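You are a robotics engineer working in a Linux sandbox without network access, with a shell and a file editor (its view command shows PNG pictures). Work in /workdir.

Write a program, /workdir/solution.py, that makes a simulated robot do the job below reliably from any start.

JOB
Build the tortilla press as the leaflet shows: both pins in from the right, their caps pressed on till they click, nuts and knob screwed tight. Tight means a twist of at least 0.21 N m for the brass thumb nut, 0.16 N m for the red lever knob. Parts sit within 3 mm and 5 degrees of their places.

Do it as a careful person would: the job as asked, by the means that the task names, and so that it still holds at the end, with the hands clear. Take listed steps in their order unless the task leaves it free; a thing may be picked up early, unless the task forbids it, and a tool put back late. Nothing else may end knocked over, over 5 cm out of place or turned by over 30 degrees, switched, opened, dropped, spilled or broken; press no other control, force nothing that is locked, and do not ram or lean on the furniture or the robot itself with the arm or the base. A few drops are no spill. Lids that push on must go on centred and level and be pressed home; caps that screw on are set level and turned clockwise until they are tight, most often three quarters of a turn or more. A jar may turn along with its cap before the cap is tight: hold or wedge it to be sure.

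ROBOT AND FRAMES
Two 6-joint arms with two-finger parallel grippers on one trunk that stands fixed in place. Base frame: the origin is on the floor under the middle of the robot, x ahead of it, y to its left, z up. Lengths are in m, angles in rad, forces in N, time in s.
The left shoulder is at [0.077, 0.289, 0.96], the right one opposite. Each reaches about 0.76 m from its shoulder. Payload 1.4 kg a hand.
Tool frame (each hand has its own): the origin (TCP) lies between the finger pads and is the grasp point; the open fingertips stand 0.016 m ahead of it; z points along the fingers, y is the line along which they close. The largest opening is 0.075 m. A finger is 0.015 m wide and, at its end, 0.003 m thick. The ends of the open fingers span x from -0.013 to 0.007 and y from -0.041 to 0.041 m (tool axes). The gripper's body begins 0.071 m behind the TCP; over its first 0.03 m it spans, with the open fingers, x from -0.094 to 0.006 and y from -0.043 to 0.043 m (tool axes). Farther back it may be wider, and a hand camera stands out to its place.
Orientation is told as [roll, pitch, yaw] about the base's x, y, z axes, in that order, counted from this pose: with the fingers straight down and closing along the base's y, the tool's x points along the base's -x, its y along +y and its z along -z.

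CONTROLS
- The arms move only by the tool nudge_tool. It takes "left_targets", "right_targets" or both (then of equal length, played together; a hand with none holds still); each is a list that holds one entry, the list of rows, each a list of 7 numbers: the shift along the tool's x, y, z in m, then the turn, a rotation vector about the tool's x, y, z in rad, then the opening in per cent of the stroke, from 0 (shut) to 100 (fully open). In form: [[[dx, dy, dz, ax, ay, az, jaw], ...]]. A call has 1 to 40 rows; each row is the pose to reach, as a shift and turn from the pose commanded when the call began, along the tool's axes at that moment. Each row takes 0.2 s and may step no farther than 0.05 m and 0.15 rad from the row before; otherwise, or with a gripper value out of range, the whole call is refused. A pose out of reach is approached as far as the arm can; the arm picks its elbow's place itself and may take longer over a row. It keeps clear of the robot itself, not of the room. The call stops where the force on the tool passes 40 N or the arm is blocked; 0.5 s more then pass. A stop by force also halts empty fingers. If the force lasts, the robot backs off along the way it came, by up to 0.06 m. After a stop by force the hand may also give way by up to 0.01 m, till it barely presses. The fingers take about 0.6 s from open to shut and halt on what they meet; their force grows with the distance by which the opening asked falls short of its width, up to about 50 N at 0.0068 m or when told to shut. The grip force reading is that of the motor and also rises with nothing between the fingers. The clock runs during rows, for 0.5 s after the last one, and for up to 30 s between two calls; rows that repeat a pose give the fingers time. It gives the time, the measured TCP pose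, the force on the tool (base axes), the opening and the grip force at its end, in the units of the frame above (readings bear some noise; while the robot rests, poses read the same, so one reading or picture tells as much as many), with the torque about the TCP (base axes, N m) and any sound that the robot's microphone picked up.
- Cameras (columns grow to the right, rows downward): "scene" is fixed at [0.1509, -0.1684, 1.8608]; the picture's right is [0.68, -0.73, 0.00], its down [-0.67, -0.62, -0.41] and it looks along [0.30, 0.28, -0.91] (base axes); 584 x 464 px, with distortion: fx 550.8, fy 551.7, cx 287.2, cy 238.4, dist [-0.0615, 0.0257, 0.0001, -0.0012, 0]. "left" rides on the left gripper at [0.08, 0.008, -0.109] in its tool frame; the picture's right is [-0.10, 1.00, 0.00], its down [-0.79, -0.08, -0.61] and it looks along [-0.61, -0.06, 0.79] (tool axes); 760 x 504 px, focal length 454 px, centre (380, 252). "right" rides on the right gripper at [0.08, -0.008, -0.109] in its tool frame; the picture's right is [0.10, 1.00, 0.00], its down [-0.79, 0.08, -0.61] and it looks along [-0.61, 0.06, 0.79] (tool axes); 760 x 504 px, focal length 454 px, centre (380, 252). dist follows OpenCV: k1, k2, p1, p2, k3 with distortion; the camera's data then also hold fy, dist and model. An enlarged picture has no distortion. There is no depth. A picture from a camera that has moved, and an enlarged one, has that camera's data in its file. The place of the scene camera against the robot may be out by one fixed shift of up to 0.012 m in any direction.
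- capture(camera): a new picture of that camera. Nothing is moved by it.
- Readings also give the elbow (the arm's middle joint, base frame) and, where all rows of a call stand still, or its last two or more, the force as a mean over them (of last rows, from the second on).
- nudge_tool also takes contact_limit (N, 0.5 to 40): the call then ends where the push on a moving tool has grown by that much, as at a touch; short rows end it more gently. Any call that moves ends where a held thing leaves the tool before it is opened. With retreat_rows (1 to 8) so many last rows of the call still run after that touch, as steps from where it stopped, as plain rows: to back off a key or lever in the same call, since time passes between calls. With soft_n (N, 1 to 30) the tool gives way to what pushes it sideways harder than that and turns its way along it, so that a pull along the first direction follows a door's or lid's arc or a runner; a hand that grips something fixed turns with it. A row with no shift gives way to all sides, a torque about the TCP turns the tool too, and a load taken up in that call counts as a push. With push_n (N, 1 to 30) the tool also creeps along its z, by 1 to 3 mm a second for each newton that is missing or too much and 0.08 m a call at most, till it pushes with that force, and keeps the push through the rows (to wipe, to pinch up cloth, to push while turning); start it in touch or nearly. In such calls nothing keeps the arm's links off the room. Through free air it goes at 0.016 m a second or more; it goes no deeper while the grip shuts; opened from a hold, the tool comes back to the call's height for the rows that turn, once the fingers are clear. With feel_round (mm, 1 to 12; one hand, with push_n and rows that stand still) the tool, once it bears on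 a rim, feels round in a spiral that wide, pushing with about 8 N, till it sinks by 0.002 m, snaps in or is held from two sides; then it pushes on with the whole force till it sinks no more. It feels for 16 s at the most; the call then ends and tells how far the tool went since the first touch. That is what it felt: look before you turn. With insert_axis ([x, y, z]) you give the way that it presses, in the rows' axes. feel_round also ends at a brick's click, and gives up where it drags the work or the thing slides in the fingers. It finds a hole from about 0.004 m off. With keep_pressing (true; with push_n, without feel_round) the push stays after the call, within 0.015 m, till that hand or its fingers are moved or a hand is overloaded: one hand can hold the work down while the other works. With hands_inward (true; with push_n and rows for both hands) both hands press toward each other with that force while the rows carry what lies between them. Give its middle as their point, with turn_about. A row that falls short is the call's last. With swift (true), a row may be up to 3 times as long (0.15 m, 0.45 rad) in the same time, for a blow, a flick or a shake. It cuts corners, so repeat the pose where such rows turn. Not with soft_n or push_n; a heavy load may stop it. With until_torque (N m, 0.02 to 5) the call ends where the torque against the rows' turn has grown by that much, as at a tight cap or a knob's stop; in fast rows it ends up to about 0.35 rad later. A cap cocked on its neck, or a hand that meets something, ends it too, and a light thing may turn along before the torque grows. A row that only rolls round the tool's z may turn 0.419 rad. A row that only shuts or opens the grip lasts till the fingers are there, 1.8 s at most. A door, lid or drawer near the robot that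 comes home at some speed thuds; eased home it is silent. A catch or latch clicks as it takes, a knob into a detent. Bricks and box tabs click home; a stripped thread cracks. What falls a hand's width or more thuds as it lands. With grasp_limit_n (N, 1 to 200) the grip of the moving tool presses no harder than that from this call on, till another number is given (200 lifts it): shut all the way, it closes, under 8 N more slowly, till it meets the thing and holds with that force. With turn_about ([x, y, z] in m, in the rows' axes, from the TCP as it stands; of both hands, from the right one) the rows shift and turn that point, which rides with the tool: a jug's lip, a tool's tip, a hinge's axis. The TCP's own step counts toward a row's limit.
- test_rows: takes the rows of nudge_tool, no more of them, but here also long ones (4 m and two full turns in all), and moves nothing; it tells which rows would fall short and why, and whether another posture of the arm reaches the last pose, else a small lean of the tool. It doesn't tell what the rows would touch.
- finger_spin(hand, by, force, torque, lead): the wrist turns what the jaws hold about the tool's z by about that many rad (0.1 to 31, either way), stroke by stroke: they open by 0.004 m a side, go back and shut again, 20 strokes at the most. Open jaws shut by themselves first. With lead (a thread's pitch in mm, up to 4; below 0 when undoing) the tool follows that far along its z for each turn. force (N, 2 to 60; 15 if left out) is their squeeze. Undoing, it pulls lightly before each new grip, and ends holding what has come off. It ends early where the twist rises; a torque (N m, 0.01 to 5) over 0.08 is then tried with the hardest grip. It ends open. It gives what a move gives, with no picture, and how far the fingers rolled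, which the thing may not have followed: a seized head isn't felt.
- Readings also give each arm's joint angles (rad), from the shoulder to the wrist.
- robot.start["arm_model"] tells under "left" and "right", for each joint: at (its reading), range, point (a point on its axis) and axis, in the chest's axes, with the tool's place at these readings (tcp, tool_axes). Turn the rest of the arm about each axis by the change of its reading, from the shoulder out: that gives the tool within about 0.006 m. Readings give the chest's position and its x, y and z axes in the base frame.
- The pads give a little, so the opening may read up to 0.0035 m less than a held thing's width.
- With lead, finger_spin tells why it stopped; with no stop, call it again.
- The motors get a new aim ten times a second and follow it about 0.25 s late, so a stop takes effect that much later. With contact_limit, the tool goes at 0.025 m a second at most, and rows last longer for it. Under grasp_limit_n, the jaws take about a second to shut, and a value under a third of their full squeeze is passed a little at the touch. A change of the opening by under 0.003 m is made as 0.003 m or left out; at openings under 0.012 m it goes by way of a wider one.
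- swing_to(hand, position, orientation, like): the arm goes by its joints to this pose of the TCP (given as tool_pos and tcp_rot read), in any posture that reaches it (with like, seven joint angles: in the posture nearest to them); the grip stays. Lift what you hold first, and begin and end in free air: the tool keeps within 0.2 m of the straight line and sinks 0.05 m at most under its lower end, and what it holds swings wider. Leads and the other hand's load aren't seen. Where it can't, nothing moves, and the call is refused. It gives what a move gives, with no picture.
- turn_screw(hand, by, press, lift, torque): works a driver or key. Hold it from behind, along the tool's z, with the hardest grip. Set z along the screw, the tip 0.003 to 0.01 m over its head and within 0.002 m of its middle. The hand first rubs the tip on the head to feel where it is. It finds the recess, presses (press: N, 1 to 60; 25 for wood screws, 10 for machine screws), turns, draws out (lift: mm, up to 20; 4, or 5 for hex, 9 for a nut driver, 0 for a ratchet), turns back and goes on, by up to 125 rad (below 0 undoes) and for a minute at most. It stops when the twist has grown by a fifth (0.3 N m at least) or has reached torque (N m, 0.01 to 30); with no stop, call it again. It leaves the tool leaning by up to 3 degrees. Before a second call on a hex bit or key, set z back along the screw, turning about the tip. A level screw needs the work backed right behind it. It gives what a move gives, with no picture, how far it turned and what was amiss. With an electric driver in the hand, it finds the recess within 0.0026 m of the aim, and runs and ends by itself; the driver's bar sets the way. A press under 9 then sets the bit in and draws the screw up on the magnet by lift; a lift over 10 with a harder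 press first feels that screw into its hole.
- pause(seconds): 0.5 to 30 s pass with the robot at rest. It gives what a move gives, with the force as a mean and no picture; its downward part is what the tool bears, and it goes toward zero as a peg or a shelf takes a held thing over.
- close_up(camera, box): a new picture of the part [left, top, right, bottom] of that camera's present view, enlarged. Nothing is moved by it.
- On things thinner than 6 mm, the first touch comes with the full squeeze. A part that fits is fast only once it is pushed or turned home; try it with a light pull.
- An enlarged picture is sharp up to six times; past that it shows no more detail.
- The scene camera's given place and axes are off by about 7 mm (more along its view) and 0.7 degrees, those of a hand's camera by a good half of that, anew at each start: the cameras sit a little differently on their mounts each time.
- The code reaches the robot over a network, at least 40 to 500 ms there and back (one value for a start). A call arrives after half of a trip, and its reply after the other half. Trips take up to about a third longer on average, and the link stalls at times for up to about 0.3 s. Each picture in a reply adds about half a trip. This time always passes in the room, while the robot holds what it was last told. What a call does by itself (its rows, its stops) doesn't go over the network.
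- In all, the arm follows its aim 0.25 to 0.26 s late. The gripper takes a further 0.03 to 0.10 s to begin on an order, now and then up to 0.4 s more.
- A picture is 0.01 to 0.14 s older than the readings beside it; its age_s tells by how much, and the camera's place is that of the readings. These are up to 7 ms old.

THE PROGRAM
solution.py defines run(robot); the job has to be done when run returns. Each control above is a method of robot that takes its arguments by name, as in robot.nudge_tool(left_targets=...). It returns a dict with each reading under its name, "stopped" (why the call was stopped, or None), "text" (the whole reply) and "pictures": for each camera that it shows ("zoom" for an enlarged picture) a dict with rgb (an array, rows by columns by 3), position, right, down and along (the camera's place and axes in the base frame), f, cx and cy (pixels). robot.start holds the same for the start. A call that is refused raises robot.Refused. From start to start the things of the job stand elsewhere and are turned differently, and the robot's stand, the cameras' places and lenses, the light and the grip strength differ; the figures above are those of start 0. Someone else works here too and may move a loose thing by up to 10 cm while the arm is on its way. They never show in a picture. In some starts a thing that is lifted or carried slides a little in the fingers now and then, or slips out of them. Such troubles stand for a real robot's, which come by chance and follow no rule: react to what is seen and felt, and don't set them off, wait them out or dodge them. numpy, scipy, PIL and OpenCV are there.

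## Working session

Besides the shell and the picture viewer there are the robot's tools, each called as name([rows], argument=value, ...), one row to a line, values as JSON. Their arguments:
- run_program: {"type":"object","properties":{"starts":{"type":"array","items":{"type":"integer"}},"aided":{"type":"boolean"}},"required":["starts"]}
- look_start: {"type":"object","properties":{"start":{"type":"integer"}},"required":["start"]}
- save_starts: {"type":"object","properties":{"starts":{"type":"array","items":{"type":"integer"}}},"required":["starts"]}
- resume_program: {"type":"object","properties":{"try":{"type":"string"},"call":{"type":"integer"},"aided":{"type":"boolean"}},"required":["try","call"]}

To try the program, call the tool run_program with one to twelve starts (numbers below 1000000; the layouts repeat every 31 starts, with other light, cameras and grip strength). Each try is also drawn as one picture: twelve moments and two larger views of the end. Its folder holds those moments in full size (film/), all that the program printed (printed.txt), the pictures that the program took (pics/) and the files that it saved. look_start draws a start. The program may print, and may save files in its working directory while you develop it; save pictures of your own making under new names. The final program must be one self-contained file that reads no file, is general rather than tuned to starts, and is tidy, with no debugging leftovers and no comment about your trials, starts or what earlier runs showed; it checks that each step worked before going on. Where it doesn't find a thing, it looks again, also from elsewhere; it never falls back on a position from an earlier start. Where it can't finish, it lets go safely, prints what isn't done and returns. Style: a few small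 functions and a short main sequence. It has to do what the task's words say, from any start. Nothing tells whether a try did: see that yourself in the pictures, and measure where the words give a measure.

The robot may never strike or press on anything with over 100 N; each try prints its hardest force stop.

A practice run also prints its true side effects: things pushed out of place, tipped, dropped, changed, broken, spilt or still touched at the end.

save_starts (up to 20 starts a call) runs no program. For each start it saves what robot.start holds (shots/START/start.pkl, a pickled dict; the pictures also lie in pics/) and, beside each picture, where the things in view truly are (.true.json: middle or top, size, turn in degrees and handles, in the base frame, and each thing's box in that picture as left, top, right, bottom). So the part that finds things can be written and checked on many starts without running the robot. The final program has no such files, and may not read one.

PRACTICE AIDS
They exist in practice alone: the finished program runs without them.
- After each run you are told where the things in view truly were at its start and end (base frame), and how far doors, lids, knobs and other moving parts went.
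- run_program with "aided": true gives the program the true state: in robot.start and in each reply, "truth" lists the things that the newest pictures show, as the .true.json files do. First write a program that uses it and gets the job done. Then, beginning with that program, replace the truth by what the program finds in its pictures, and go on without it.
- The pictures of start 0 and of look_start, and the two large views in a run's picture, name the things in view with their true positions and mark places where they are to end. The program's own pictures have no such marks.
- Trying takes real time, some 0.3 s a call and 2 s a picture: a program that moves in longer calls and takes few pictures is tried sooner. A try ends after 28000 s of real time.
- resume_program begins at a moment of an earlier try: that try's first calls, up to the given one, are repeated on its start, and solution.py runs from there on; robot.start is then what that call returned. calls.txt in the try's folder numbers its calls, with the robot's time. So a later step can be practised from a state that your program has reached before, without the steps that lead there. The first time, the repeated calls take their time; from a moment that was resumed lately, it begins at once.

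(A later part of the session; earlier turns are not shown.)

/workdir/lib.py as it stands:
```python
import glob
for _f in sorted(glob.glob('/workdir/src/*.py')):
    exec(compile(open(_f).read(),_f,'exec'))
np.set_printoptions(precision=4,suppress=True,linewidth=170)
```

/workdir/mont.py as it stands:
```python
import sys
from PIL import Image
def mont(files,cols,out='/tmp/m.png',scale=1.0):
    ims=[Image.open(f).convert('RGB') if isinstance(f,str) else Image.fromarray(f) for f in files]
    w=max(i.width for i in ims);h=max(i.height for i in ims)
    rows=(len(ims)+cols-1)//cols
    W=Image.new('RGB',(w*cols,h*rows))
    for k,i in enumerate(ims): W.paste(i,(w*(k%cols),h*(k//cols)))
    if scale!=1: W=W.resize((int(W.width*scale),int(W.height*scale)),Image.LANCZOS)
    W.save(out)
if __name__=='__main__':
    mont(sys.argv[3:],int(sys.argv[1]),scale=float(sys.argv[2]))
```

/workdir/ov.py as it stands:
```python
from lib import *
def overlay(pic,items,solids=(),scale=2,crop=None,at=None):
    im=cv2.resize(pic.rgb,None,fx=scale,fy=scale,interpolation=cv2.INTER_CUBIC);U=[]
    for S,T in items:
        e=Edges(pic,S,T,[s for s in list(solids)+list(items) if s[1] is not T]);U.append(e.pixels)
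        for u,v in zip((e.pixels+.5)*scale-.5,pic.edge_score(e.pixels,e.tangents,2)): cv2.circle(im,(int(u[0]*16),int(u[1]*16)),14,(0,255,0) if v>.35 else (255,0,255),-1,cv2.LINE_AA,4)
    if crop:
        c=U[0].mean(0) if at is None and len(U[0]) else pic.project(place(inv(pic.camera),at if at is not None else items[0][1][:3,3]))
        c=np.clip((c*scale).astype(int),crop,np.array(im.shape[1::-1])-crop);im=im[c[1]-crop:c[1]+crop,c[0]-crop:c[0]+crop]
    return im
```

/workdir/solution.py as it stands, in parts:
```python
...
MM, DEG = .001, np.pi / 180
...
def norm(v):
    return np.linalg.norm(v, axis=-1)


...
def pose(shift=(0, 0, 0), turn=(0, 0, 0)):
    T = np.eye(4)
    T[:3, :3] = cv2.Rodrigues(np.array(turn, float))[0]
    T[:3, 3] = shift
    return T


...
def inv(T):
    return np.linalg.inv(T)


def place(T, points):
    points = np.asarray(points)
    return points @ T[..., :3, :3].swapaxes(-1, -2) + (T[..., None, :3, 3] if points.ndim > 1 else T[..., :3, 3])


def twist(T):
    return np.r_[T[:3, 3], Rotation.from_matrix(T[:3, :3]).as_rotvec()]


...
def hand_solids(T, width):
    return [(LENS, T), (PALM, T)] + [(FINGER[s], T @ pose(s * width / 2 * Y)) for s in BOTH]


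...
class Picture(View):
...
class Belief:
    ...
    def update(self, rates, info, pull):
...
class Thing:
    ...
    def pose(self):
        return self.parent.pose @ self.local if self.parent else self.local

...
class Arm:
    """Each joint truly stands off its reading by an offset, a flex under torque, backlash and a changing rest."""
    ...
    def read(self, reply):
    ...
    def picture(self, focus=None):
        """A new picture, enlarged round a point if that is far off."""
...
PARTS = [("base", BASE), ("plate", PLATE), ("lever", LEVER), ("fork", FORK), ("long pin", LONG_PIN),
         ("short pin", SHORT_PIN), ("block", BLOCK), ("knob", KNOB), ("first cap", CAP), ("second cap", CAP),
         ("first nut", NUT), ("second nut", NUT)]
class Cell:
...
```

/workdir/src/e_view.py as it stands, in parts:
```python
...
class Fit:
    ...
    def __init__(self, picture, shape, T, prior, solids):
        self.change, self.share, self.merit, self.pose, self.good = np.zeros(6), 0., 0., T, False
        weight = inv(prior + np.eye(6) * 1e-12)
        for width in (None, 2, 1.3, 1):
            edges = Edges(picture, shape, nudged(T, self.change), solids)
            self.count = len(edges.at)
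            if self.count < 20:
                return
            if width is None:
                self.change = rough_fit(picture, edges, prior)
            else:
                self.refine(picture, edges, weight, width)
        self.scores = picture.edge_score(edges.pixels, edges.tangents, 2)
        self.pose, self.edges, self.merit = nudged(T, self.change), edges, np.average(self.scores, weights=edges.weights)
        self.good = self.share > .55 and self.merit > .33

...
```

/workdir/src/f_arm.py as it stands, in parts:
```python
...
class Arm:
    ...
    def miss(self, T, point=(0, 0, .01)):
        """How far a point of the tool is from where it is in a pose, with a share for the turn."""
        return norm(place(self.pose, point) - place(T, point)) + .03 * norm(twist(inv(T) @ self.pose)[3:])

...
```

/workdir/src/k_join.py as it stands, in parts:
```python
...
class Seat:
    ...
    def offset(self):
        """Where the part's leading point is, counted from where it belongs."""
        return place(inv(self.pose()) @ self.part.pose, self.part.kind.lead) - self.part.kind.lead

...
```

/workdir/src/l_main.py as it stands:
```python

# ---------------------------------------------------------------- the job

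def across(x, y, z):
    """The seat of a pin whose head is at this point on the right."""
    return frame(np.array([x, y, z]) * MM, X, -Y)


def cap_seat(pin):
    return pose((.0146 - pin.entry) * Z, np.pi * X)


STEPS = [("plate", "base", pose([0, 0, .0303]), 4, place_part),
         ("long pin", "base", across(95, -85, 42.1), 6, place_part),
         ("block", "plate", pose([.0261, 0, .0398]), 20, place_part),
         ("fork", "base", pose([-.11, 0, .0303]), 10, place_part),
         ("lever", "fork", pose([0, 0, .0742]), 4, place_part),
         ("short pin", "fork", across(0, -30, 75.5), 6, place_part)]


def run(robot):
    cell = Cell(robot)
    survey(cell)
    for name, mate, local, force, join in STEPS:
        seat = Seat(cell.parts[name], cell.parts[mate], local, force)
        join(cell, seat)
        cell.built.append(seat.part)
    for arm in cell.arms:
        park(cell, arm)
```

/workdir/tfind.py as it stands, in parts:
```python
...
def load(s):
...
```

```bash
cd /workdir && cat > dev.py <<'E'
# ======== development tracing (never in the final file)
import pickle,time,os,sys,json,traceback,io
np.set_printoptions(precision=1,suppress=True,linewidth=200,floatmode='fixed')
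NAMES={'press base':['base'],'pressing plate':['plate'],'pressure block':['block'],'lever fork':['fork'],'press lever':['lever'],'long pin':['long pin'],'short pin':['short pin'],'red pin cap':['first cap','second cap'],'brass thumb nut':['first nut','second nut'],'red lever knob':['knob']}
class Dev: n=0;t=0;depth=0;cell=None;looks=[];out=None;truth={};calls=[];robot=None
def log(*a):
    Dev.out.write(f"{Dev.n:4d} {Dev.t:6.1f} "+' '*Dev.depth+' '.join(str(x) for x in a)+'\n');Dev.out.flush()
def things_of(t,T):
    if isinstance(t,dict):
        if 'name' in t: T.append(t)
        else:
            for v in t.values(): things_of(v,T)
    elif isinstance(t,list):
        for v in t: things_of(v,T)
    return T
class Spy:
    def __init__(s,robot): s.robot=robot;s.start=robot.start;s.Refused=robot.Refused
    def __getattr__(s,name):
        if name.startswith('__'): raise AttributeError(name)
        def call(**k):
            try: r=getattr(s.robot,name)(**k)
            except s.robot.Refused as e: Dev.n+=1;log('REFUSED',name,e);raise
            Dev.n+=1;Dev.t=r.get('time',Dev.t);Dev.truth=things_of(r.get('truth'),[]) or Dev.truth
            Dev.calls.append((Dev.n,name,k,{a:b for a,b in r.items() if a not in('pictures','truth')}))
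            if name in('capture','close_up'):
                Dev.pic=(Dev.n,r['pictures'][k['camera'] if name=='capture' else 'zoom']);Dev.saved=False
            else:
                side=k.get('hand') or [a for a in('left','right') if a+'_targets' in k][0] if name!='pause' else 'left'
                rows=len(k[side+'_targets'][0]) if side+'_targets' in k else ''
                extra=[l for l in r['text'].splitlines() if not l.startswith(('time','left_','right_','chest','left joints','right joints'))]
                log('.',name[:5],side[0],rows,{a:b for a,b in k.items() if a not in('left_targets','right_targets','hand','position','like','orientation')} or '',
                    f"w{r[side+'_grip_width']*1e3:.1f} g{r[side+'_gripper_force']} F{r.get(side+'_mean force',r[side+'_contact_force'])} T{r[side+'_wrist_torque']}",'STOP '+str(r['stopped']) if r['stopped'] else '',*extra)
            return r
        return call
def truth_error(part):
    ts=[t for t in Dev.truth if part.name in NAMES.get(t['name'],())]
    if not ts or not part.known: return ''
    t=min(ts,key=lambda t:norm(part.middle-t['centre']))
    return f"err{(part.middle-t['centre'])*1e3} true tilt {t['tilt']} yaw {t['yaw']}"
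def statics():
    out={}
    for k,v in globals().items():
        if isinstance(v,(Kind,Shape)): out[k]=v
        if isinstance(v,Kind): out[k+'.shape']=v.shape
        if isinstance(v,dict) and k.isupper():
            for i,x in enumerate(v.values()):
                if isinstance(x,Shape): out[f'{k}.{i}']=x
    out.update({k:globals()[k] for k in('Cell','Arm','Thing','Belief','Grasp','Seat')})
    return out
class Saver(pickle.Pickler):
    def persistent_id(s,o):
        if isinstance(o,Spy): return 'robot'
        if isinstance(o,(Kind,Shape,type)): return next((k for k,v in statics().items() if v is o),None)
class Loader(pickle.Unpickler):
    def persistent_load(s,k): return Dev.robot if k=='robot' else statics()[k]
def checkpoint(tag):
    for arm in Dev.cell.arms: arm.reply={k:v for k,v in arm.reply.items() if k not in('pictures','truth')}
    with open(f'cp_{Dev.n}.pkl','wb') as f: Saver(f).dump((Dev.n,Dev.cell))
    log('== checkpoint',tag)
def short(x):
    if isinstance(x,Thing): return x.name
    if isinstance(x,Arm): return x.side
    if isinstance(x,Seat): return 'seat of '+x.part.name
    if isinstance(x,(bool,np.bool_,int,str)) or x is None: return str(x)
    if isinstance(x,float): return f'{x:.4g}'
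    if isinstance(x,Station): return f'station({x.arm.side})'
    if isinstance(x,(list,tuple)) and len(x)<5: return '['+','.join(short(y) for y in x)+']'
    return ''
def traced(name,cp=False):
    f=globals()[name]
    def g(*a,**k):
        if cp and Dev.cell: checkpoint(name)
        log('>',name,*[short(x) for x in a if short(x)]);Dev.depth+=1;t0=time.process_time()
        try: r=f(*a,**k)
        except Trouble as e: Dev.depth-=1;log('<',name,'TROUBLE',e);raise
        Dev.depth-=1
        seat=next((x for x in a if isinstance(x,Seat)),None)
        note=f'offset {seat.offset()*1e3} turn {twist(inv(seat.pose())@seat.part.pose)[3:]/DEG}' if seat and seat.part.known else ''
        if r is not None or note or time.process_time()-t0>3: log('<',name,short(r),note,f'cpu {time.process_time()-t0:.0f}')
        return r
    globals()[name]=g
for _n in 'survey hunt search inspect plan_fetch take_hold pick_up carry let_go put_down make_room post_watcher align drive park way_round press_cap screw_down verify recover tighten'.split():
    if _n in globals(): traced(_n)
for _n in 'fetch insert place_part fit_cap screw_on'.split():
    if _n in globals(): traced(_n,True)
_track=track
def track(cell,arm,picture,thing,shape=None):
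    before=inv(arm.camera.pose)@thing.pose
    fit=_track(cell,arm,picture,thing,shape)
    if not Dev.saved:
        Dev.saved=True;cv2.imwrite(f'p{Dev.pic[0]}.jpg',picture.rgb[...,::-1],[1,95])
    if thing.kind:
        Dev.looks.append(dict(n=Dev.pic[0],f=picture.f,c=picture.centre,camera=arm.camera.pose,name=thing.name,pose=thing.pose,fit=fit.pose,good=fit.good,tool=arm.pose,width=arm.width,all={p.name:p.pose for p in cell.parts.values() if p.known},truth=Dev.truth))
        if fit.count>=20: log('see' if fit.good else 'NOT',arm.side[0],thing.name,f'n{fit.count} sh{fit.share:.2f} m{fit.merit:.2f}',fit.change[:3]*1e3,fit.change[3:]/DEG,truth_error(thing))
    return fit
_settle=Arm.settle
def settle(self,T,within,point=(0,0,.01)):
    _settle(self,T,within,point);log(f'settled {self.miss(T,point)*1e3:.1f}')
Arm.settle=settle
_Cell=Cell.__init__
def init(self,robot):
    _Cell(self,robot);Dev.cell=self
    if CONFIG.get('cp'):
        Dev.n,cell=Loader(open('/workdir/runs/'+CONFIG['cp'],'rb')).load()
        self.__dict__.update(cell.__dict__)
Cell.__init__=init
_run=run
def run(robot):
    global survey
    Dev.out=open('trace.txt','w');Dev.robot=Spy(robot)
    if CONFIG.get('cp'): survey=lambda cell:None
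    if CONFIG.get('steps'): del STEPS[CONFIG['steps']:]
    try: (globals().get('experiment') or _run)(Dev.robot)
    except Exception: log(traceback.format_exc());print(traceback.format_exc()[-600:])
    checkpoint('end');pickle.dump(Dev.looks,open('looks.pkl','wb'));pickle.dump(Dev.calls,open('calls.pkl','wb'))
    print('calls',Dev.n,'time',Dev.t,'cpu',round(time.process_time()))
E
cat > build.py <<'E'
"""build.py -> final; build.py dev [key=value ...] [extra.py] -> traced"""
import glob,sys
s='\n'.join(open(f).read().strip('\n')+'\n\n' for f in sorted(glob.glob('/workdir/src/*.py'))).rstrip('\n')+'\n'
if sys.argv[1:]:
    cfg={a.split('=')[0]:(int(v) if (v:=a.split('=')[1]).isdigit() else v) for a in sys.argv[1:] if '=' in a}
    s+=f'\n\nCONFIG={cfg!r}\n'+open('/workdir/dev.py').read()
    for f in sys.argv[1:]:
        if f.endswith('.py'): s+='\n\n'+open(f).read()
open('/workdir/solution.py','w').write(s)
print(len(s.splitlines()),'lines')
E
cat > show.py <<'E'
"""show.py RUN n[:crop] ... : overlays of tracked parts on the pictures of these calls -> /tmp/m.png"""
from ov import *
from mont import mont
import sys,pickle
run=glob.glob('/workdir/runs/'+sys.argv[1]+'*')[0];looks=pickle.load(open(run+'/looks.pkl','rb'));K=dict(PARTS);ims=[]
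for a in sys.argv[2:]:
    n,_,name=a.partition(':');raw=n.endswith('r');n=int(n.rstrip('r'));L=[l for l in looks if l['n']==n];l=L[-1]
    pic=Picture(dict(rgb=cv2.imread(f'{run}/p{n}.jpg')[...,::-1].copy(),f=l['f'],cx=l['c'][0],cy=l['c'][1]),l['camera'])
    names=list(dict.fromkeys(x['name'] for x in L[::-1]));items=[] if raw else [(K[m].shape,l['all'][m]) for m in names]
    name=name.replace('_',' ')
    at=place(l['all'][name],K[name].lead) if name else None
    im=overlay(pic,items,hand_solids(l['tool'],l['width'])[1:],2 if name else 1,250 if name else None,at)
    im=np.ascontiguousarray(im);cv2.putText(im,str(n),(5,20),0,.7,(255,255,0),2);ims.append(im)
mont(ims,min(len(ims),3 if ims[0].shape[1]<600 else 2))
E
python build.py dev steps=2
```

```text
1648 lines
```

run_program(starts=[4], aided=true)

```text
start 4: the program ran to its end; ended at 138 s after 54 calls; force stops 0; side effects: press plate is still touched; picture: runs/011_start4/film.png
truly, at the start (base frame, m): press base middle [0.449, 0.118, 0.772], turned -94.0 degrees; pressing plate middle [0.494, 0.352, 0.774], turned -91.0 degrees; pressure block middle [0.336, 0.36, 0.759], turned 8.0 degrees; lever fork middle [0.587, -0.125, 0.795], turned -90.0 degrees; press lever middle [0.454, 0.493, 0.768], turned -91.0 degrees; long pin middle [0.465, -0.131, 0.764], turned 0.0 degrees; short pin middle [0.405, -0.071, 0.764], turned 0.0 degrees; red pin cap middle [0.404, -0.16, 0.757], turned 180.0 degrees; red pin cap middle [0.404, -0.215, 0.757], turned 180.0 degrees; brass thumb nut middle [0.306, -0.034, 0.758], turned -144.0 degrees; brass thumb nut middle [0.331, -0.094, 0.758], turned -147.0 degrees; red lever knob middle [0.327, -0.205, 0.765], turned 45.0 degrees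; blue prep board middle [0.451, 0.398, 0.744], turned -91.0 degrees; black prep board middle [0.45, -0.13, 0.752], turned -90.0 degrees
truly, at the end (base frame, m): press base middle [0.449, 0.118, 0.772], turned -94.0 degrees; pressing plate middle [0.471, 0.117, 0.822], turned -94.0 degrees; pressure block middle [0.336, 0.36, 0.759], turned 8.0 degrees; lever fork middle [0.587, -0.125, 0.795], turned -90.0 degrees; press lever middle [0.454, 0.493, 0.768], turned -91.0 degrees; long pin middle [0.465, -0.131, 0.764], turned 0.0 degrees; short pin middle [0.405, -0.071, 0.764], turned 0.0 degrees; red pin cap middle [0.404, -0.16, 0.757], turned 180.0 degrees; red pin cap middle [0.404, -0.215, 0.757], turned 180.0 degrees; brass thumb nut middle [0.306, -0.034, 0.758], turned -144.0 degrees; brass thumb nut middle [0.331, -0.094, 0.758], turned -147.0 degrees; red lever knob middle [0.327, -0.205, 0.765], turned 45.0 degrees; black prep board middle [0.45, -0.13, 0.752], turned -90.0 degrees; press leaflet middle [0.749, 0.159, 0.873], turned -95.0 degrees; blue prep board middle [0.451, 0.398, 0.744], turned -91.0 degrees
^^
  File "solution.py", line 1498, in place_part
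    insert(cell, arm, seat, post_watcher(cell, arm, seat))
    ~~~~~~^^^^^^^^^^^^^^^^^^^^^^^^^^^^^^^^^^^^^^^^^^^^^^^^
  File "solution.py", line 1606, in g
    try: r=f(*a,**k)
           ~^^^^^^^^
  File "solution.py", line 1475, in insert
    align(cell, arm, seat, watcher, aside)
    ~~~~~^^^^^^^^^^^^^^^^^^^^^^^^^^^^^^^^^
  File "solution.py", line 1606, in g
    try: r=f(*a,**k)
           ~^^^^^^^^
  File "solution.py", line 1447, in align
    raise Trouble("the press is not where it was")
<run_path>.Trouble: the press is not where it was

calls 54 time 137.1 cpu 20
```

```bash
cd /workdir && cut -c1-190 runs/011_start4/trace.txt | head -130; tail -3 runs/011_start4/calls.txt
```

```text
   0    0.0 > survey
   0    0.0  > park right
   1    0.8   . swing r   w75.0 g0.0 F[0.2, -0.7, 0.2] T[-0.05, 0.03, 0.02] 
   2    6.5   . nudge r 25  w75.0 g0.0 F[0.33, 0.49, -0.77] T[-0.02, 0.01, -0.01] 
   2    6.5  > park left
   3    7.4   . swing l   w75.0 g0.1 F[-0.2, -0.9, 1.0] T[-0.01, 0.0, 0.0] 
   4   10.5   . nudge l 12  w75.0 g0.1 F[0.06, 0.17, -0.37] T[-0.03, -0.01, -0.02] 
   4   10.5  > hunt base
   4   10.5   > park right
   5   14.9   . nudge l 18  w75.0 g0.1 F[0.31, 0.49, 0.46] T[0.02, -0.01, -0.01] 
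   6   14.9   > search [] [base]
   6   14.9   < search True  cpu 0
   6   14.9  > park right
   7   19.6  . nudge l 15  w75.0 g0.1 F[-0.05, -0.13, 0.36] T[0.01, 0.03, -0.02] 
   8   19.6  see l base n792 sh0.76 m0.62 [-7.6  5.3 -4.5] [ 0.5 -0.1 -0.3] err[ 2.5  3.8 -0.3] true tilt 0 yaw -94.0
   9   23.9  . nudge l 15  w75.0 g0.3 F[1.02, 0.53, 0.01] T[0.03, 0.0, 0.02] 
  10   23.9  see l base n299 sh0.74 m0.60 [11.9 10.9 -4.2] [ 0.4 -0.4  0.8] err[-4.4  4.3 -0.3] true tilt 0 yaw -94.0
  11   28.1  . nudge l 15  w75.0 g0.1 F[-0.98, -0.95, -0.24] T[0.01, 0.0, -0.02] 
  12   28.1  see l base n108 sh0.74 m0.71 [-3.6 -1.3 -1.7] [-0.3  0.1 -0.5] err[-4.9  5.2 -0.3] true tilt 0 yaw -94.0
  13   34.6  . nudge l 26  w75.0 g0.0 F[0.07, 0.22, -0.2] T[-0.02, 0.02, -0.02] 
  14   34.6  see l base n136 sh0.70 m0.59 [ 1.4 -3.8  2.0] [-0.6 -0.2 -0.1] err[-5.9  5.4 -0.3] true tilt 0 yaw -94.0
  14   34.6  > search [,,,] [plate,lever,block]
  14   34.6  < search True  cpu 4
  14   34.6  > park left
  15   42.2   . nudge l 14  w75.0 g0.1 F[0.67, 0.83, 1.14] T[0.03, -0.01, -0.01] 
  16   51.1  . nudge r 40  w75.0 g0.0 F[0.3, 0.9, 0.7] T[0.01, 0.03, 0.0] 
  17   52.2  . nudge r 2  w75.0 g0.0 F[0.28, -0.13, 0.16] T[-0.01, 0.02, -0.02] 
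  18   52.2  see r base n553 sh0.75 m0.64 [ 4.1 -5.8 -6.0] [ 0.9  0.4 -1.7] err[-6.4  3.2 -0.3] true tilt 0 yaw -94.0
  19   61.2  . nudge r 38  w75.0 g0.1 F[0.87, 0.53, 0.36] T[-0.03, -0.01, -0.01] 
  20   61.2  see r base n562 sh0.73 m0.61 [ 6.5 -2.9 -3.7] [-0.2  0.4 -0.6] err[-5.8  6.4 -0.3] true tilt 0 yaw -94.0
  21   68.4  . nudge r 30  w75.0 g0.1 F[0.0, 0.07, 0.28] T[0.0, 0.0, 0.03] 
  22   68.4  see r base n364 sh0.71 m0.59 [-0.5 -0.2  0.3] [0.1 0.1 0.0] err[-5.9  6.3 -0.3] true tilt 0 yaw -94.0
  22   68.4  > search [,,]
  22   68.4  < search True  cpu 8
  22   68.4 < survey None  cpu 16
  22   68.4 > make_room plate
  22   68.4 == checkpoint fetch
  22   68.4 > fetch plate [station(left),station(right)]
  22   68.4  > inspect plate
  22   68.4   > park right
  23   86.0    . nudge r 40  w75.0 g0.1 F[-0.8, 0.1, -0.6] T[0.0, 0.02, 0.0] 
  24   87.5    . nudge r 4  w75.0 g0.0 F[-0.1, 0.18, -0.26] T[0.02, 0.0, -0.02] 
  25   92.0   . nudge l 18  w75.0 g0.1 F[0.29, -0.24, 0.49] T[-0.01, 0.01, -0.01] 
  26   92.0   see l plate n757 sh0.75 m0.65 [-3.1  1.4  2.1] [0.1 0.2 0.3] err[-8.3  7.6  4.0] true tilt 0 yaw -91.0
  27   96.8   . nudge l 17  w75.0 g0.0 F[0.03, 0.17, 0.08] T[0.0, -0.01, 0.02] 
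  28   96.8   see l base n388 sh0.75 m0.64 [-0.5  3.1 -0.7] [0.3 0.2 0.2] err[-8.2  6.6 -0.3] true tilt 0 yaw -94.0
  28   96.8   see l plate n776 sh0.76 m0.65 [-0.0 -2.1 -1.3] [-0.2  0.1 -0.2] err[-10.4   6.3   1.6] true tilt 0 yaw -91.0
  28   96.8  < inspect True  cpu 1
  28   96.8  > plan_fetch plate [station(left),station(right)]
  28   96.8  < plan_fetch [station(left),station(left),]  cpu 0
  28   96.8  > pick_up plate station(left)
  28   96.8   > park right
  28   96.8   > take_hold plate station(left)
  29  105.3    . nudge l 37  w55.9 g0.2 F[-0.34, 0.0, 0.67] T[-0.02, -0.02, -0.03] 
  30  105.3    see l base n199 sh0.66 m0.62 [ 2.4 -0.6  2.2] [ 0.1 -0.5 -0.2] err[-7.7  6.3 -0.2] true tilt 0 yaw -94.0
  30  105.3    see l plate n426 sh0.76 m0.65 [-1.5  0.9 -0.1] [-0.1  0.4  0.1] err[-10.6   5.9   0.3] true tilt 0 yaw -91.0
  31  106.9    . nudge l 3  w55.9 g0.1 F[0.2, 0.2, 0.1] T[0.02, 0.01, 0.01] 
  32  108.0    . nudge l 2  w55.9 g0.1 F[-1.1, -0.6, 0.7] T[0.0, 0.02, 0.04] 
  32  108.0    settled 1.2
  33  108.0    see l base n170 sh0.70 m0.65 [1.1 0.7 0.4] [ 0.2 -0.2  0.1] err[-7.7  6.2 -0.2] true tilt 0 yaw -94.0
  33  108.0    see l plate n415 sh0.76 m0.64 [-0.5  0.4 -0.0] [-0.2  0.1  0.0] err[-10.2   5.8   0.1] true tilt 0 yaw -91.0
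  34  109.8    . nudge l 4  w55.9 g0.0 F[-0.7, 0.1, -0.2] T[0.0, 0.0, 0.02] 
  35  111.3    . nudge l 4 {'grasp_limit_n': 200} w39.8 g56.1 F[0.04, -0.64, 1.03] T[0.03, 0.11, -0.03] 
  36  113.0   . nudge l 5  w39.8 g55.8 F[0.6, 0.1, -5.4] T[-0.02, -0.02, 0.01] 
  36  113.0 < fetch station(left)  cpu 1
  36  113.0 > carry station(left)
  37  113.0  see l base n175 sh0.66 m0.62 [ 1.4 -0.0  1.0] [ 0.0 -0.3 -0.1] err[-7.7  6.1 -0.2] true tilt 0 yaw -94.0
  37  113.0  see l plate n366 sh0.74 m0.66 [ 0.0 -0.1  0.2] [0.1 0.2 0.1] err[-9.9  5.9 -0.0] true tilt 1 yaw -91.0
  38  117.7  . nudge l 18  w39.8 g56.0 F[0.03, 0.09, -3.5] T[0.02, 0.03, 0.0] 
  38  117.7 < carry   cpu 0
  38  117.7 > post_watcher left seat of plate
  39  125.8  . nudge r 31  w75.0 g0.1 F[-1.97, -0.56, -0.02] T[0.01, 0.05, -0.01] 
  39  125.8 < post_watcher right offset [ 2.2 -2.0 44.6] turn [-0.2 -0.3 -0.3] cpu 1
  39  125.8 == checkpoint insert
  39  125.8 > insert left seat of plate right
  39  125.8  > align left seat of plate right
  40  125.8   see l plate n365 sh0.73 m0.67 [0.0 0.0 0.1] [ 0.0 -0.1  0.1] err[-5.3  5.4  1.0] true tilt 1 yaw -94.0
  41  125.8   see r base n374 sh0.69 m0.56 [-1.7  0.9  3.1] [0.2 0.2 0.1] err[-7.2  6.3 -0.2] true tilt 0 yaw -94.0
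  41  125.8   see r plate n452 sh0.68 m0.49 [-1.1  0.4 -1.1] [-0.1  0.4 -0.0] err[-5.9  6.1 -0.2] true tilt 1 yaw -94.0
  42  127.6   . nudge l 2  w39.8 g55.8 F[-0.3, -0.4, -2.8] T[0.01, 0.01, -0.01] 
  43  128.7   . nudge l 2  w39.8 g56.2 F[-1.2, 0.6, -4.8] T[0.01, -0.02, -0.02] 
  44  129.8   . nudge l 2  w39.8 g55.7 F[0.0, -0.9, -4.8] T[0.01, 0.01, -0.01] 
  45  130.9   . nudge l 2  w39.8 g56.0 F[-0.8, 0.6, -4.5] T[0.0, -0.01, 0.02] 
  46  131.9   . nudge l 2  w39.8 g55.8 F[-1.8, 0.7, -4.8] T[0.02, 0.01, 0.01] 
  46  131.9   settled 1.7
  47  131.9   see l plate n365 sh0.74 m0.67 [-0.0 -0.0 -0.0] [0.0 0.0 0.0] err[-6.2  6.8 -0.5] true tilt 0 yaw -94.0
  48  131.9   see r base n383 sh0.56 m0.48 [ 0.1 -0.1  0.3] [-0.0  0.1 -0.0] err[-6.8  6.3 -0.2] true tilt 0 yaw -94.0
  48  131.9   see r plate n460 sh0.67 m0.49 [0.1 0.2 1.1] [-0.0 -0.0 -0.0] err[-6.0  7.3  0.4] true tilt 0 yaw -94.0
  49  133.7   . nudge l 2  w39.8 g56.2 F[-1.1, 1.0, -4.4] T[0.01, 0.05, 0.02] 
  50  134.9   . nudge l 2  w39.8 g55.7 F[-0.5, 0.6, -5.2] T[0.0, -0.02, 0.03] 
  51  136.0   . nudge l 2  w39.8 g56.2 F[-0.2, -0.9, -5.0] T[-0.01, 0.0, 0.01] 
  52  137.1   . nudge l 2  w39.8 g56.0 F[1.3, -1.0, -4.5] T[-0.02, -0.01, -0.01] 
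  52  137.1   settled 0.4
  53  137.1   see l plate n365 sh0.74 m0.68 [-0.0 -0.0 -0.0] [-0.0  0.0 -0.0] err[-6.4  6.2  0.9] true tilt 0 yaw -94.0
  54  137.1   NOT r base n382 sh0.53 m0.45 [ 0.0 -0.0  0.1] [-0.0  0.1 -0.0] err[-6.8  6.5 -0.2] true tilt 0 yaw -94.0
  54  137.1   see r plate n479 sh0.69 m0.47 [0.7 0.2 0.4] [-0.0 -0.1  0.0] err[-5.8  6.6  1.3] true tilt 0 yaw -94.0
  54  137.1  < align TROUBLE the press is not where it was
  54  137.1 < insert TROUBLE the press is not where it was
  54  137.1 Traceback (most recent call last):
  File "solution.py", line 1645, in run
    try: (globals().get('experiment') or _run)(Dev.robot)
         ~~~~~~~~~~~~~~~~~~~~~~~~~~~~~~~~~~~~~^^^^^^^^^^^
  File "solution.py", line 1526, in run
    join(cell, seat)
    ~~~~^^^^^^^^^^^^
  File "solution.py", line 1498, in place_part
    insert(cell, arm, seat, post_watcher(cell, arm, seat))
    ~~~~~~^^^^^^^^^^^^^^^^^^^^^^^^^^^^^^^^^^^^^^^^^^^^^^^^
  File "solution.py", line 1606, in g
    try: r=f(*a,**k)
           ~^^^^^^^^
  File "solution.py", line 1475, in insert
    align(cell, arm, seat, watcher, aside)
    ~~~~~^^^^^^^^^^^^^^^^^^^^^^^^^^^^^^^^^
  File "solution.py", line 1606, in g
    try: r=f(*a,**k)
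           ~^^^^^^^^
  File "solution.py", line 1447, in align
    raise Trouble("the press is not where it was")
<run_path>.Trouble: the press is not where it was

  54  137.1 == checkpoint end
52 137.1 s nudge_tool
53 137.2 s capture
54 137.5 s close_up
```

View /workdir/runs/011_start4/film.png

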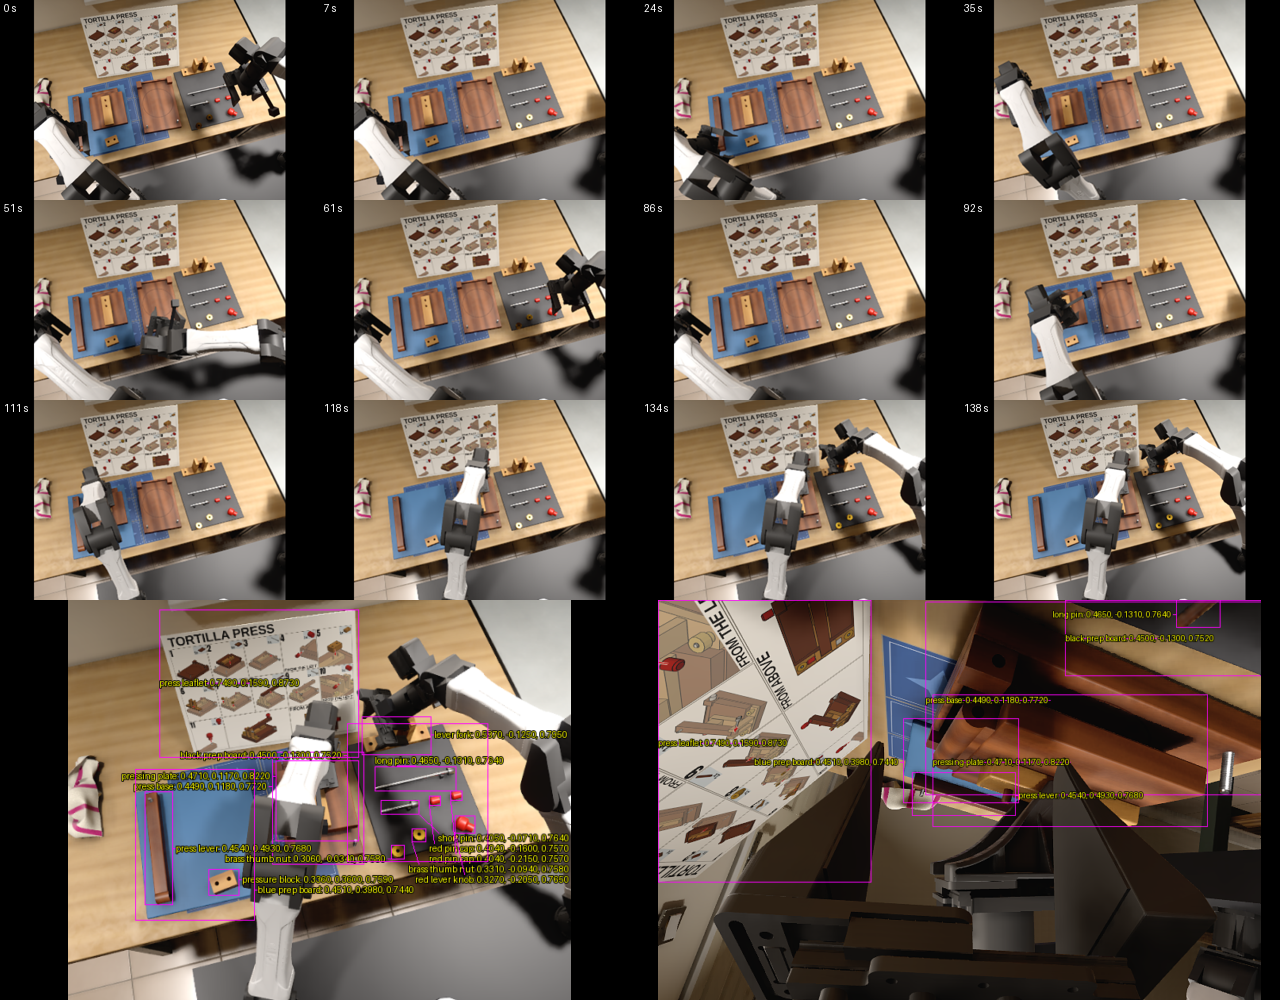

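```bash
cd /workdir && python show.py 011 33 41 53 54
```

```text
(no output)
```

View /tmp/m.png

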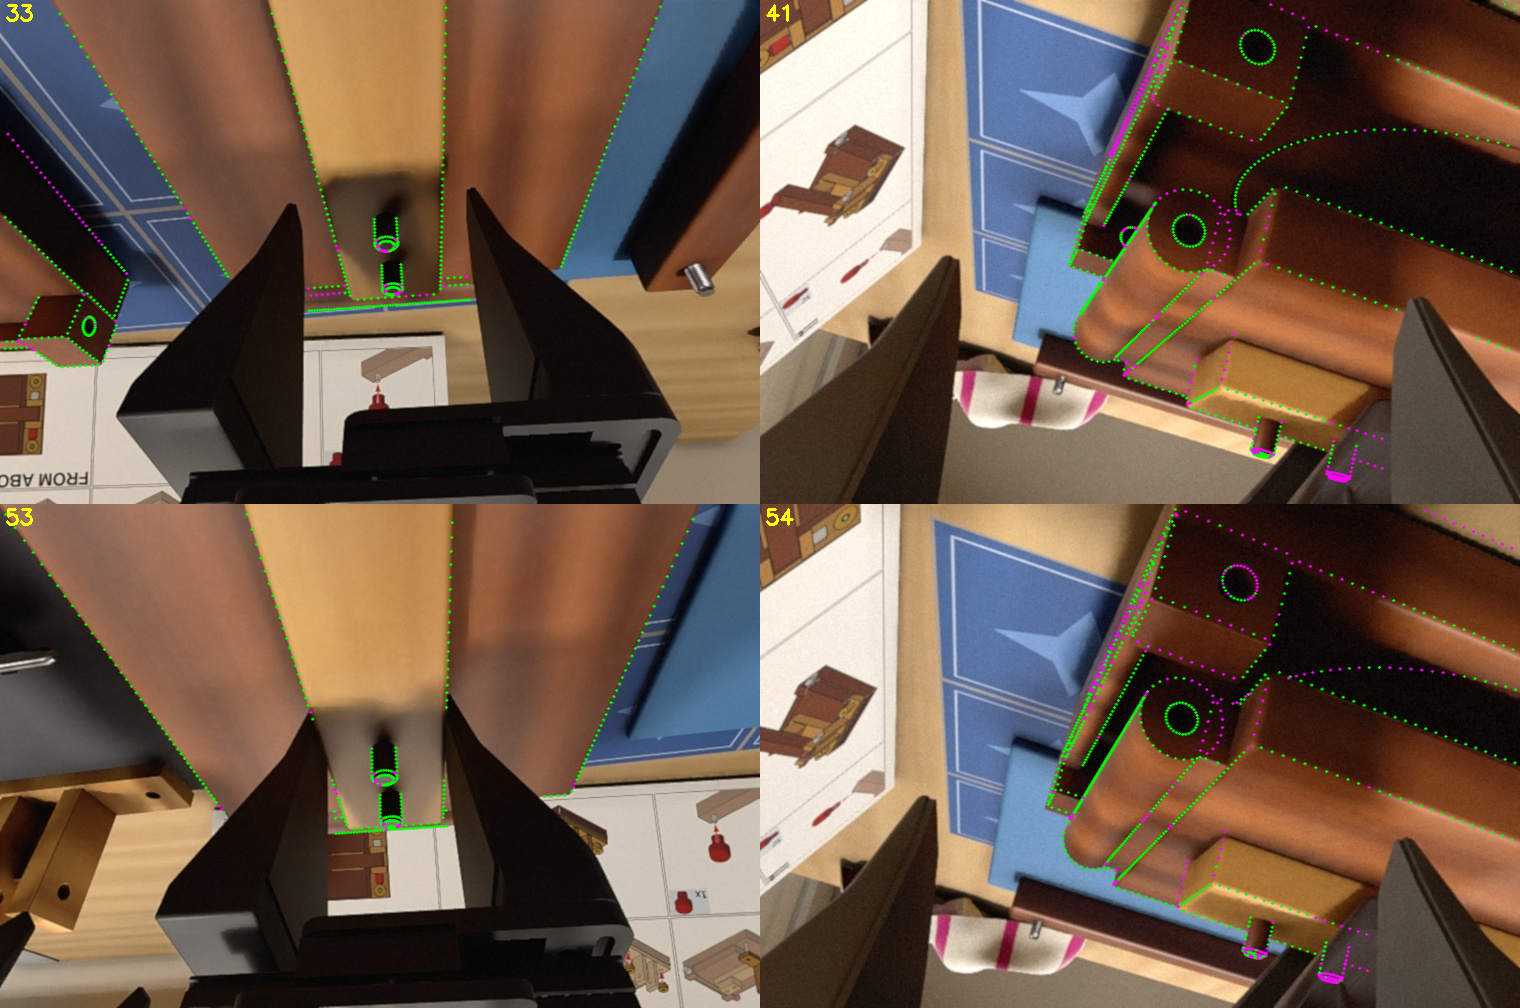

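```bash
cd /workdir && sed -i 's/self.good = self.share > .55 and self.merit > .33/self.good = self.share > .42 and self.merit > .33/' src/e_view.py && python - <<'E'
import re
s=open('src/l_main.py').read()
s=s.replace("""        join(cell, seat)
        cell.built.append(seat.part)""","""        if seat.part not in cell.built:
            join(cell, seat)
            cell.built.append(seat.part)""")
open('src/l_main.py','w').write(s)
E
cat > tr.sh <<'E'
#!/bin/bash
# tr.sh RUN FROM TO [grep -v pattern]
awk -v a=$2 -v b=$3 '($1>=a && $1<=b) || $1!~/^[0-9]+$/' /workdir/runs/$1*/trace.txt | grep -v -E "${4:-^$}" | sed -e 's/true tilt/t/; s/  */ /g; s/, /,/g' | cut -c1-170
E
chmod +x tr.sh; python build.py dev steps=2
```

```text
1649 lines
```

run_program(starts=[4], aided=true)

```text
start 4: the program ran to its end; ended at 347 s after 248 calls; force stops 32, the hardest at 70 N; side effects: press hinge is still touched; picture: runs/012_start4/film.png
truly, at the start (base frame, m): press base middle [0.449, 0.118, 0.772], turned -94.0 degrees; pressing plate middle [0.494, 0.352, 0.774], turned -91.0 degrees; pressure block middle [0.336, 0.36, 0.759], turned 8.0 degrees; lever fork middle [0.587, -0.125, 0.795], turned -90.0 degrees; press lever middle [0.454, 0.493, 0.768], turned -91.0 degrees; long pin middle [0.465, -0.131, 0.764], turned 0.0 degrees; short pin middle [0.405, -0.071, 0.764], turned 0.0 degrees; red pin cap middle [0.404, -0.16, 0.757], turned 180.0 degrees; red pin cap middle [0.404, -0.215, 0.757], turned 180.0 degrees; brass thumb nut middle [0.306, -0.034, 0.758], turned -144.0 degrees; brass thumb nut middle [0.331, -0.094, 0.758], turned -147.0 degrees; red lever knob middle [0.327, -0.205, 0.765], turned 45.0 degrees; blue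 prep board middle [0.451, 0.398, 0.744], turned -91.0 degrees; black prep board middle [0.45, -0.13, 0.752], turned -90.0 degrees
truly, at the end (base frame, m): press base middle [0.449, 0.119, 0.772], turned -94.0 degrees; pressing plate middle [0.469, 0.118, 0.796], turned -94.0 degrees; pressure block middle [0.336, 0.36, 0.759], turned 8.0 degrees; lever fork middle [0.587, -0.125, 0.795], turned -90.0 degrees; press lever middle [0.454, 0.493, 0.768], turned -91.0 degrees; long pin middle [0.436, -0.089, 0.779], turned 22.0 degrees; short pin middle [0.405, -0.071, 0.764], turned -179.0 degrees; red pin cap middle [0.404, -0.16, 0.757], turned 180.0 degrees; red pin cap middle [0.404, -0.215, 0.757], turned 180.0 degrees; brass thumb nut middle [0.306, -0.034, 0.758], turned -144.0 degrees; brass thumb nut middle [0.331, -0.094, 0.758], turned -147.0 degrees; red lever knob middle [0.325, -0.203, 0.765], turned 107.0 degrees; black prep board middle [0.45, -0.13, 0.752], turned -90.0 degrees; press leaflet middle [0.749, 0.159, 0.873], turned -95.0 degrees; blue prep board middle [0.451, 0.398, 0.744], turned -91.0 degrees
lobals().get('experiment') or _run)(Dev.robot)
         ~~~~~~~~~~~~~~~~~~~~~~~~~~~~~~~~~~~~~^^^^^^^^^^^
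  File "solution.py", line 1527, in run
    join(cell, seat)
    ~~~~^^^^^^^^^^^^
  File "solution.py", line 1498, in place_part
    insert(cell, arm, seat, post_watcher(cell, arm, seat))
    ~~~~~~^^^^^^^^^^^^^^^^^^^^^^^^^^^^^^^^^^^^^^^^^^^^^^^^
  File "solution.py", line 1607, in g
    try: r=f(*a,**k)
           ~^^^^^^^^
  File "solution.py", line 1484, in insert
    raise Trouble(f"the {part.name} does not go into its place")
<run_path>.Trouble: the long pin does not go into its place

calls 248 time 347.1 cpu 38
```

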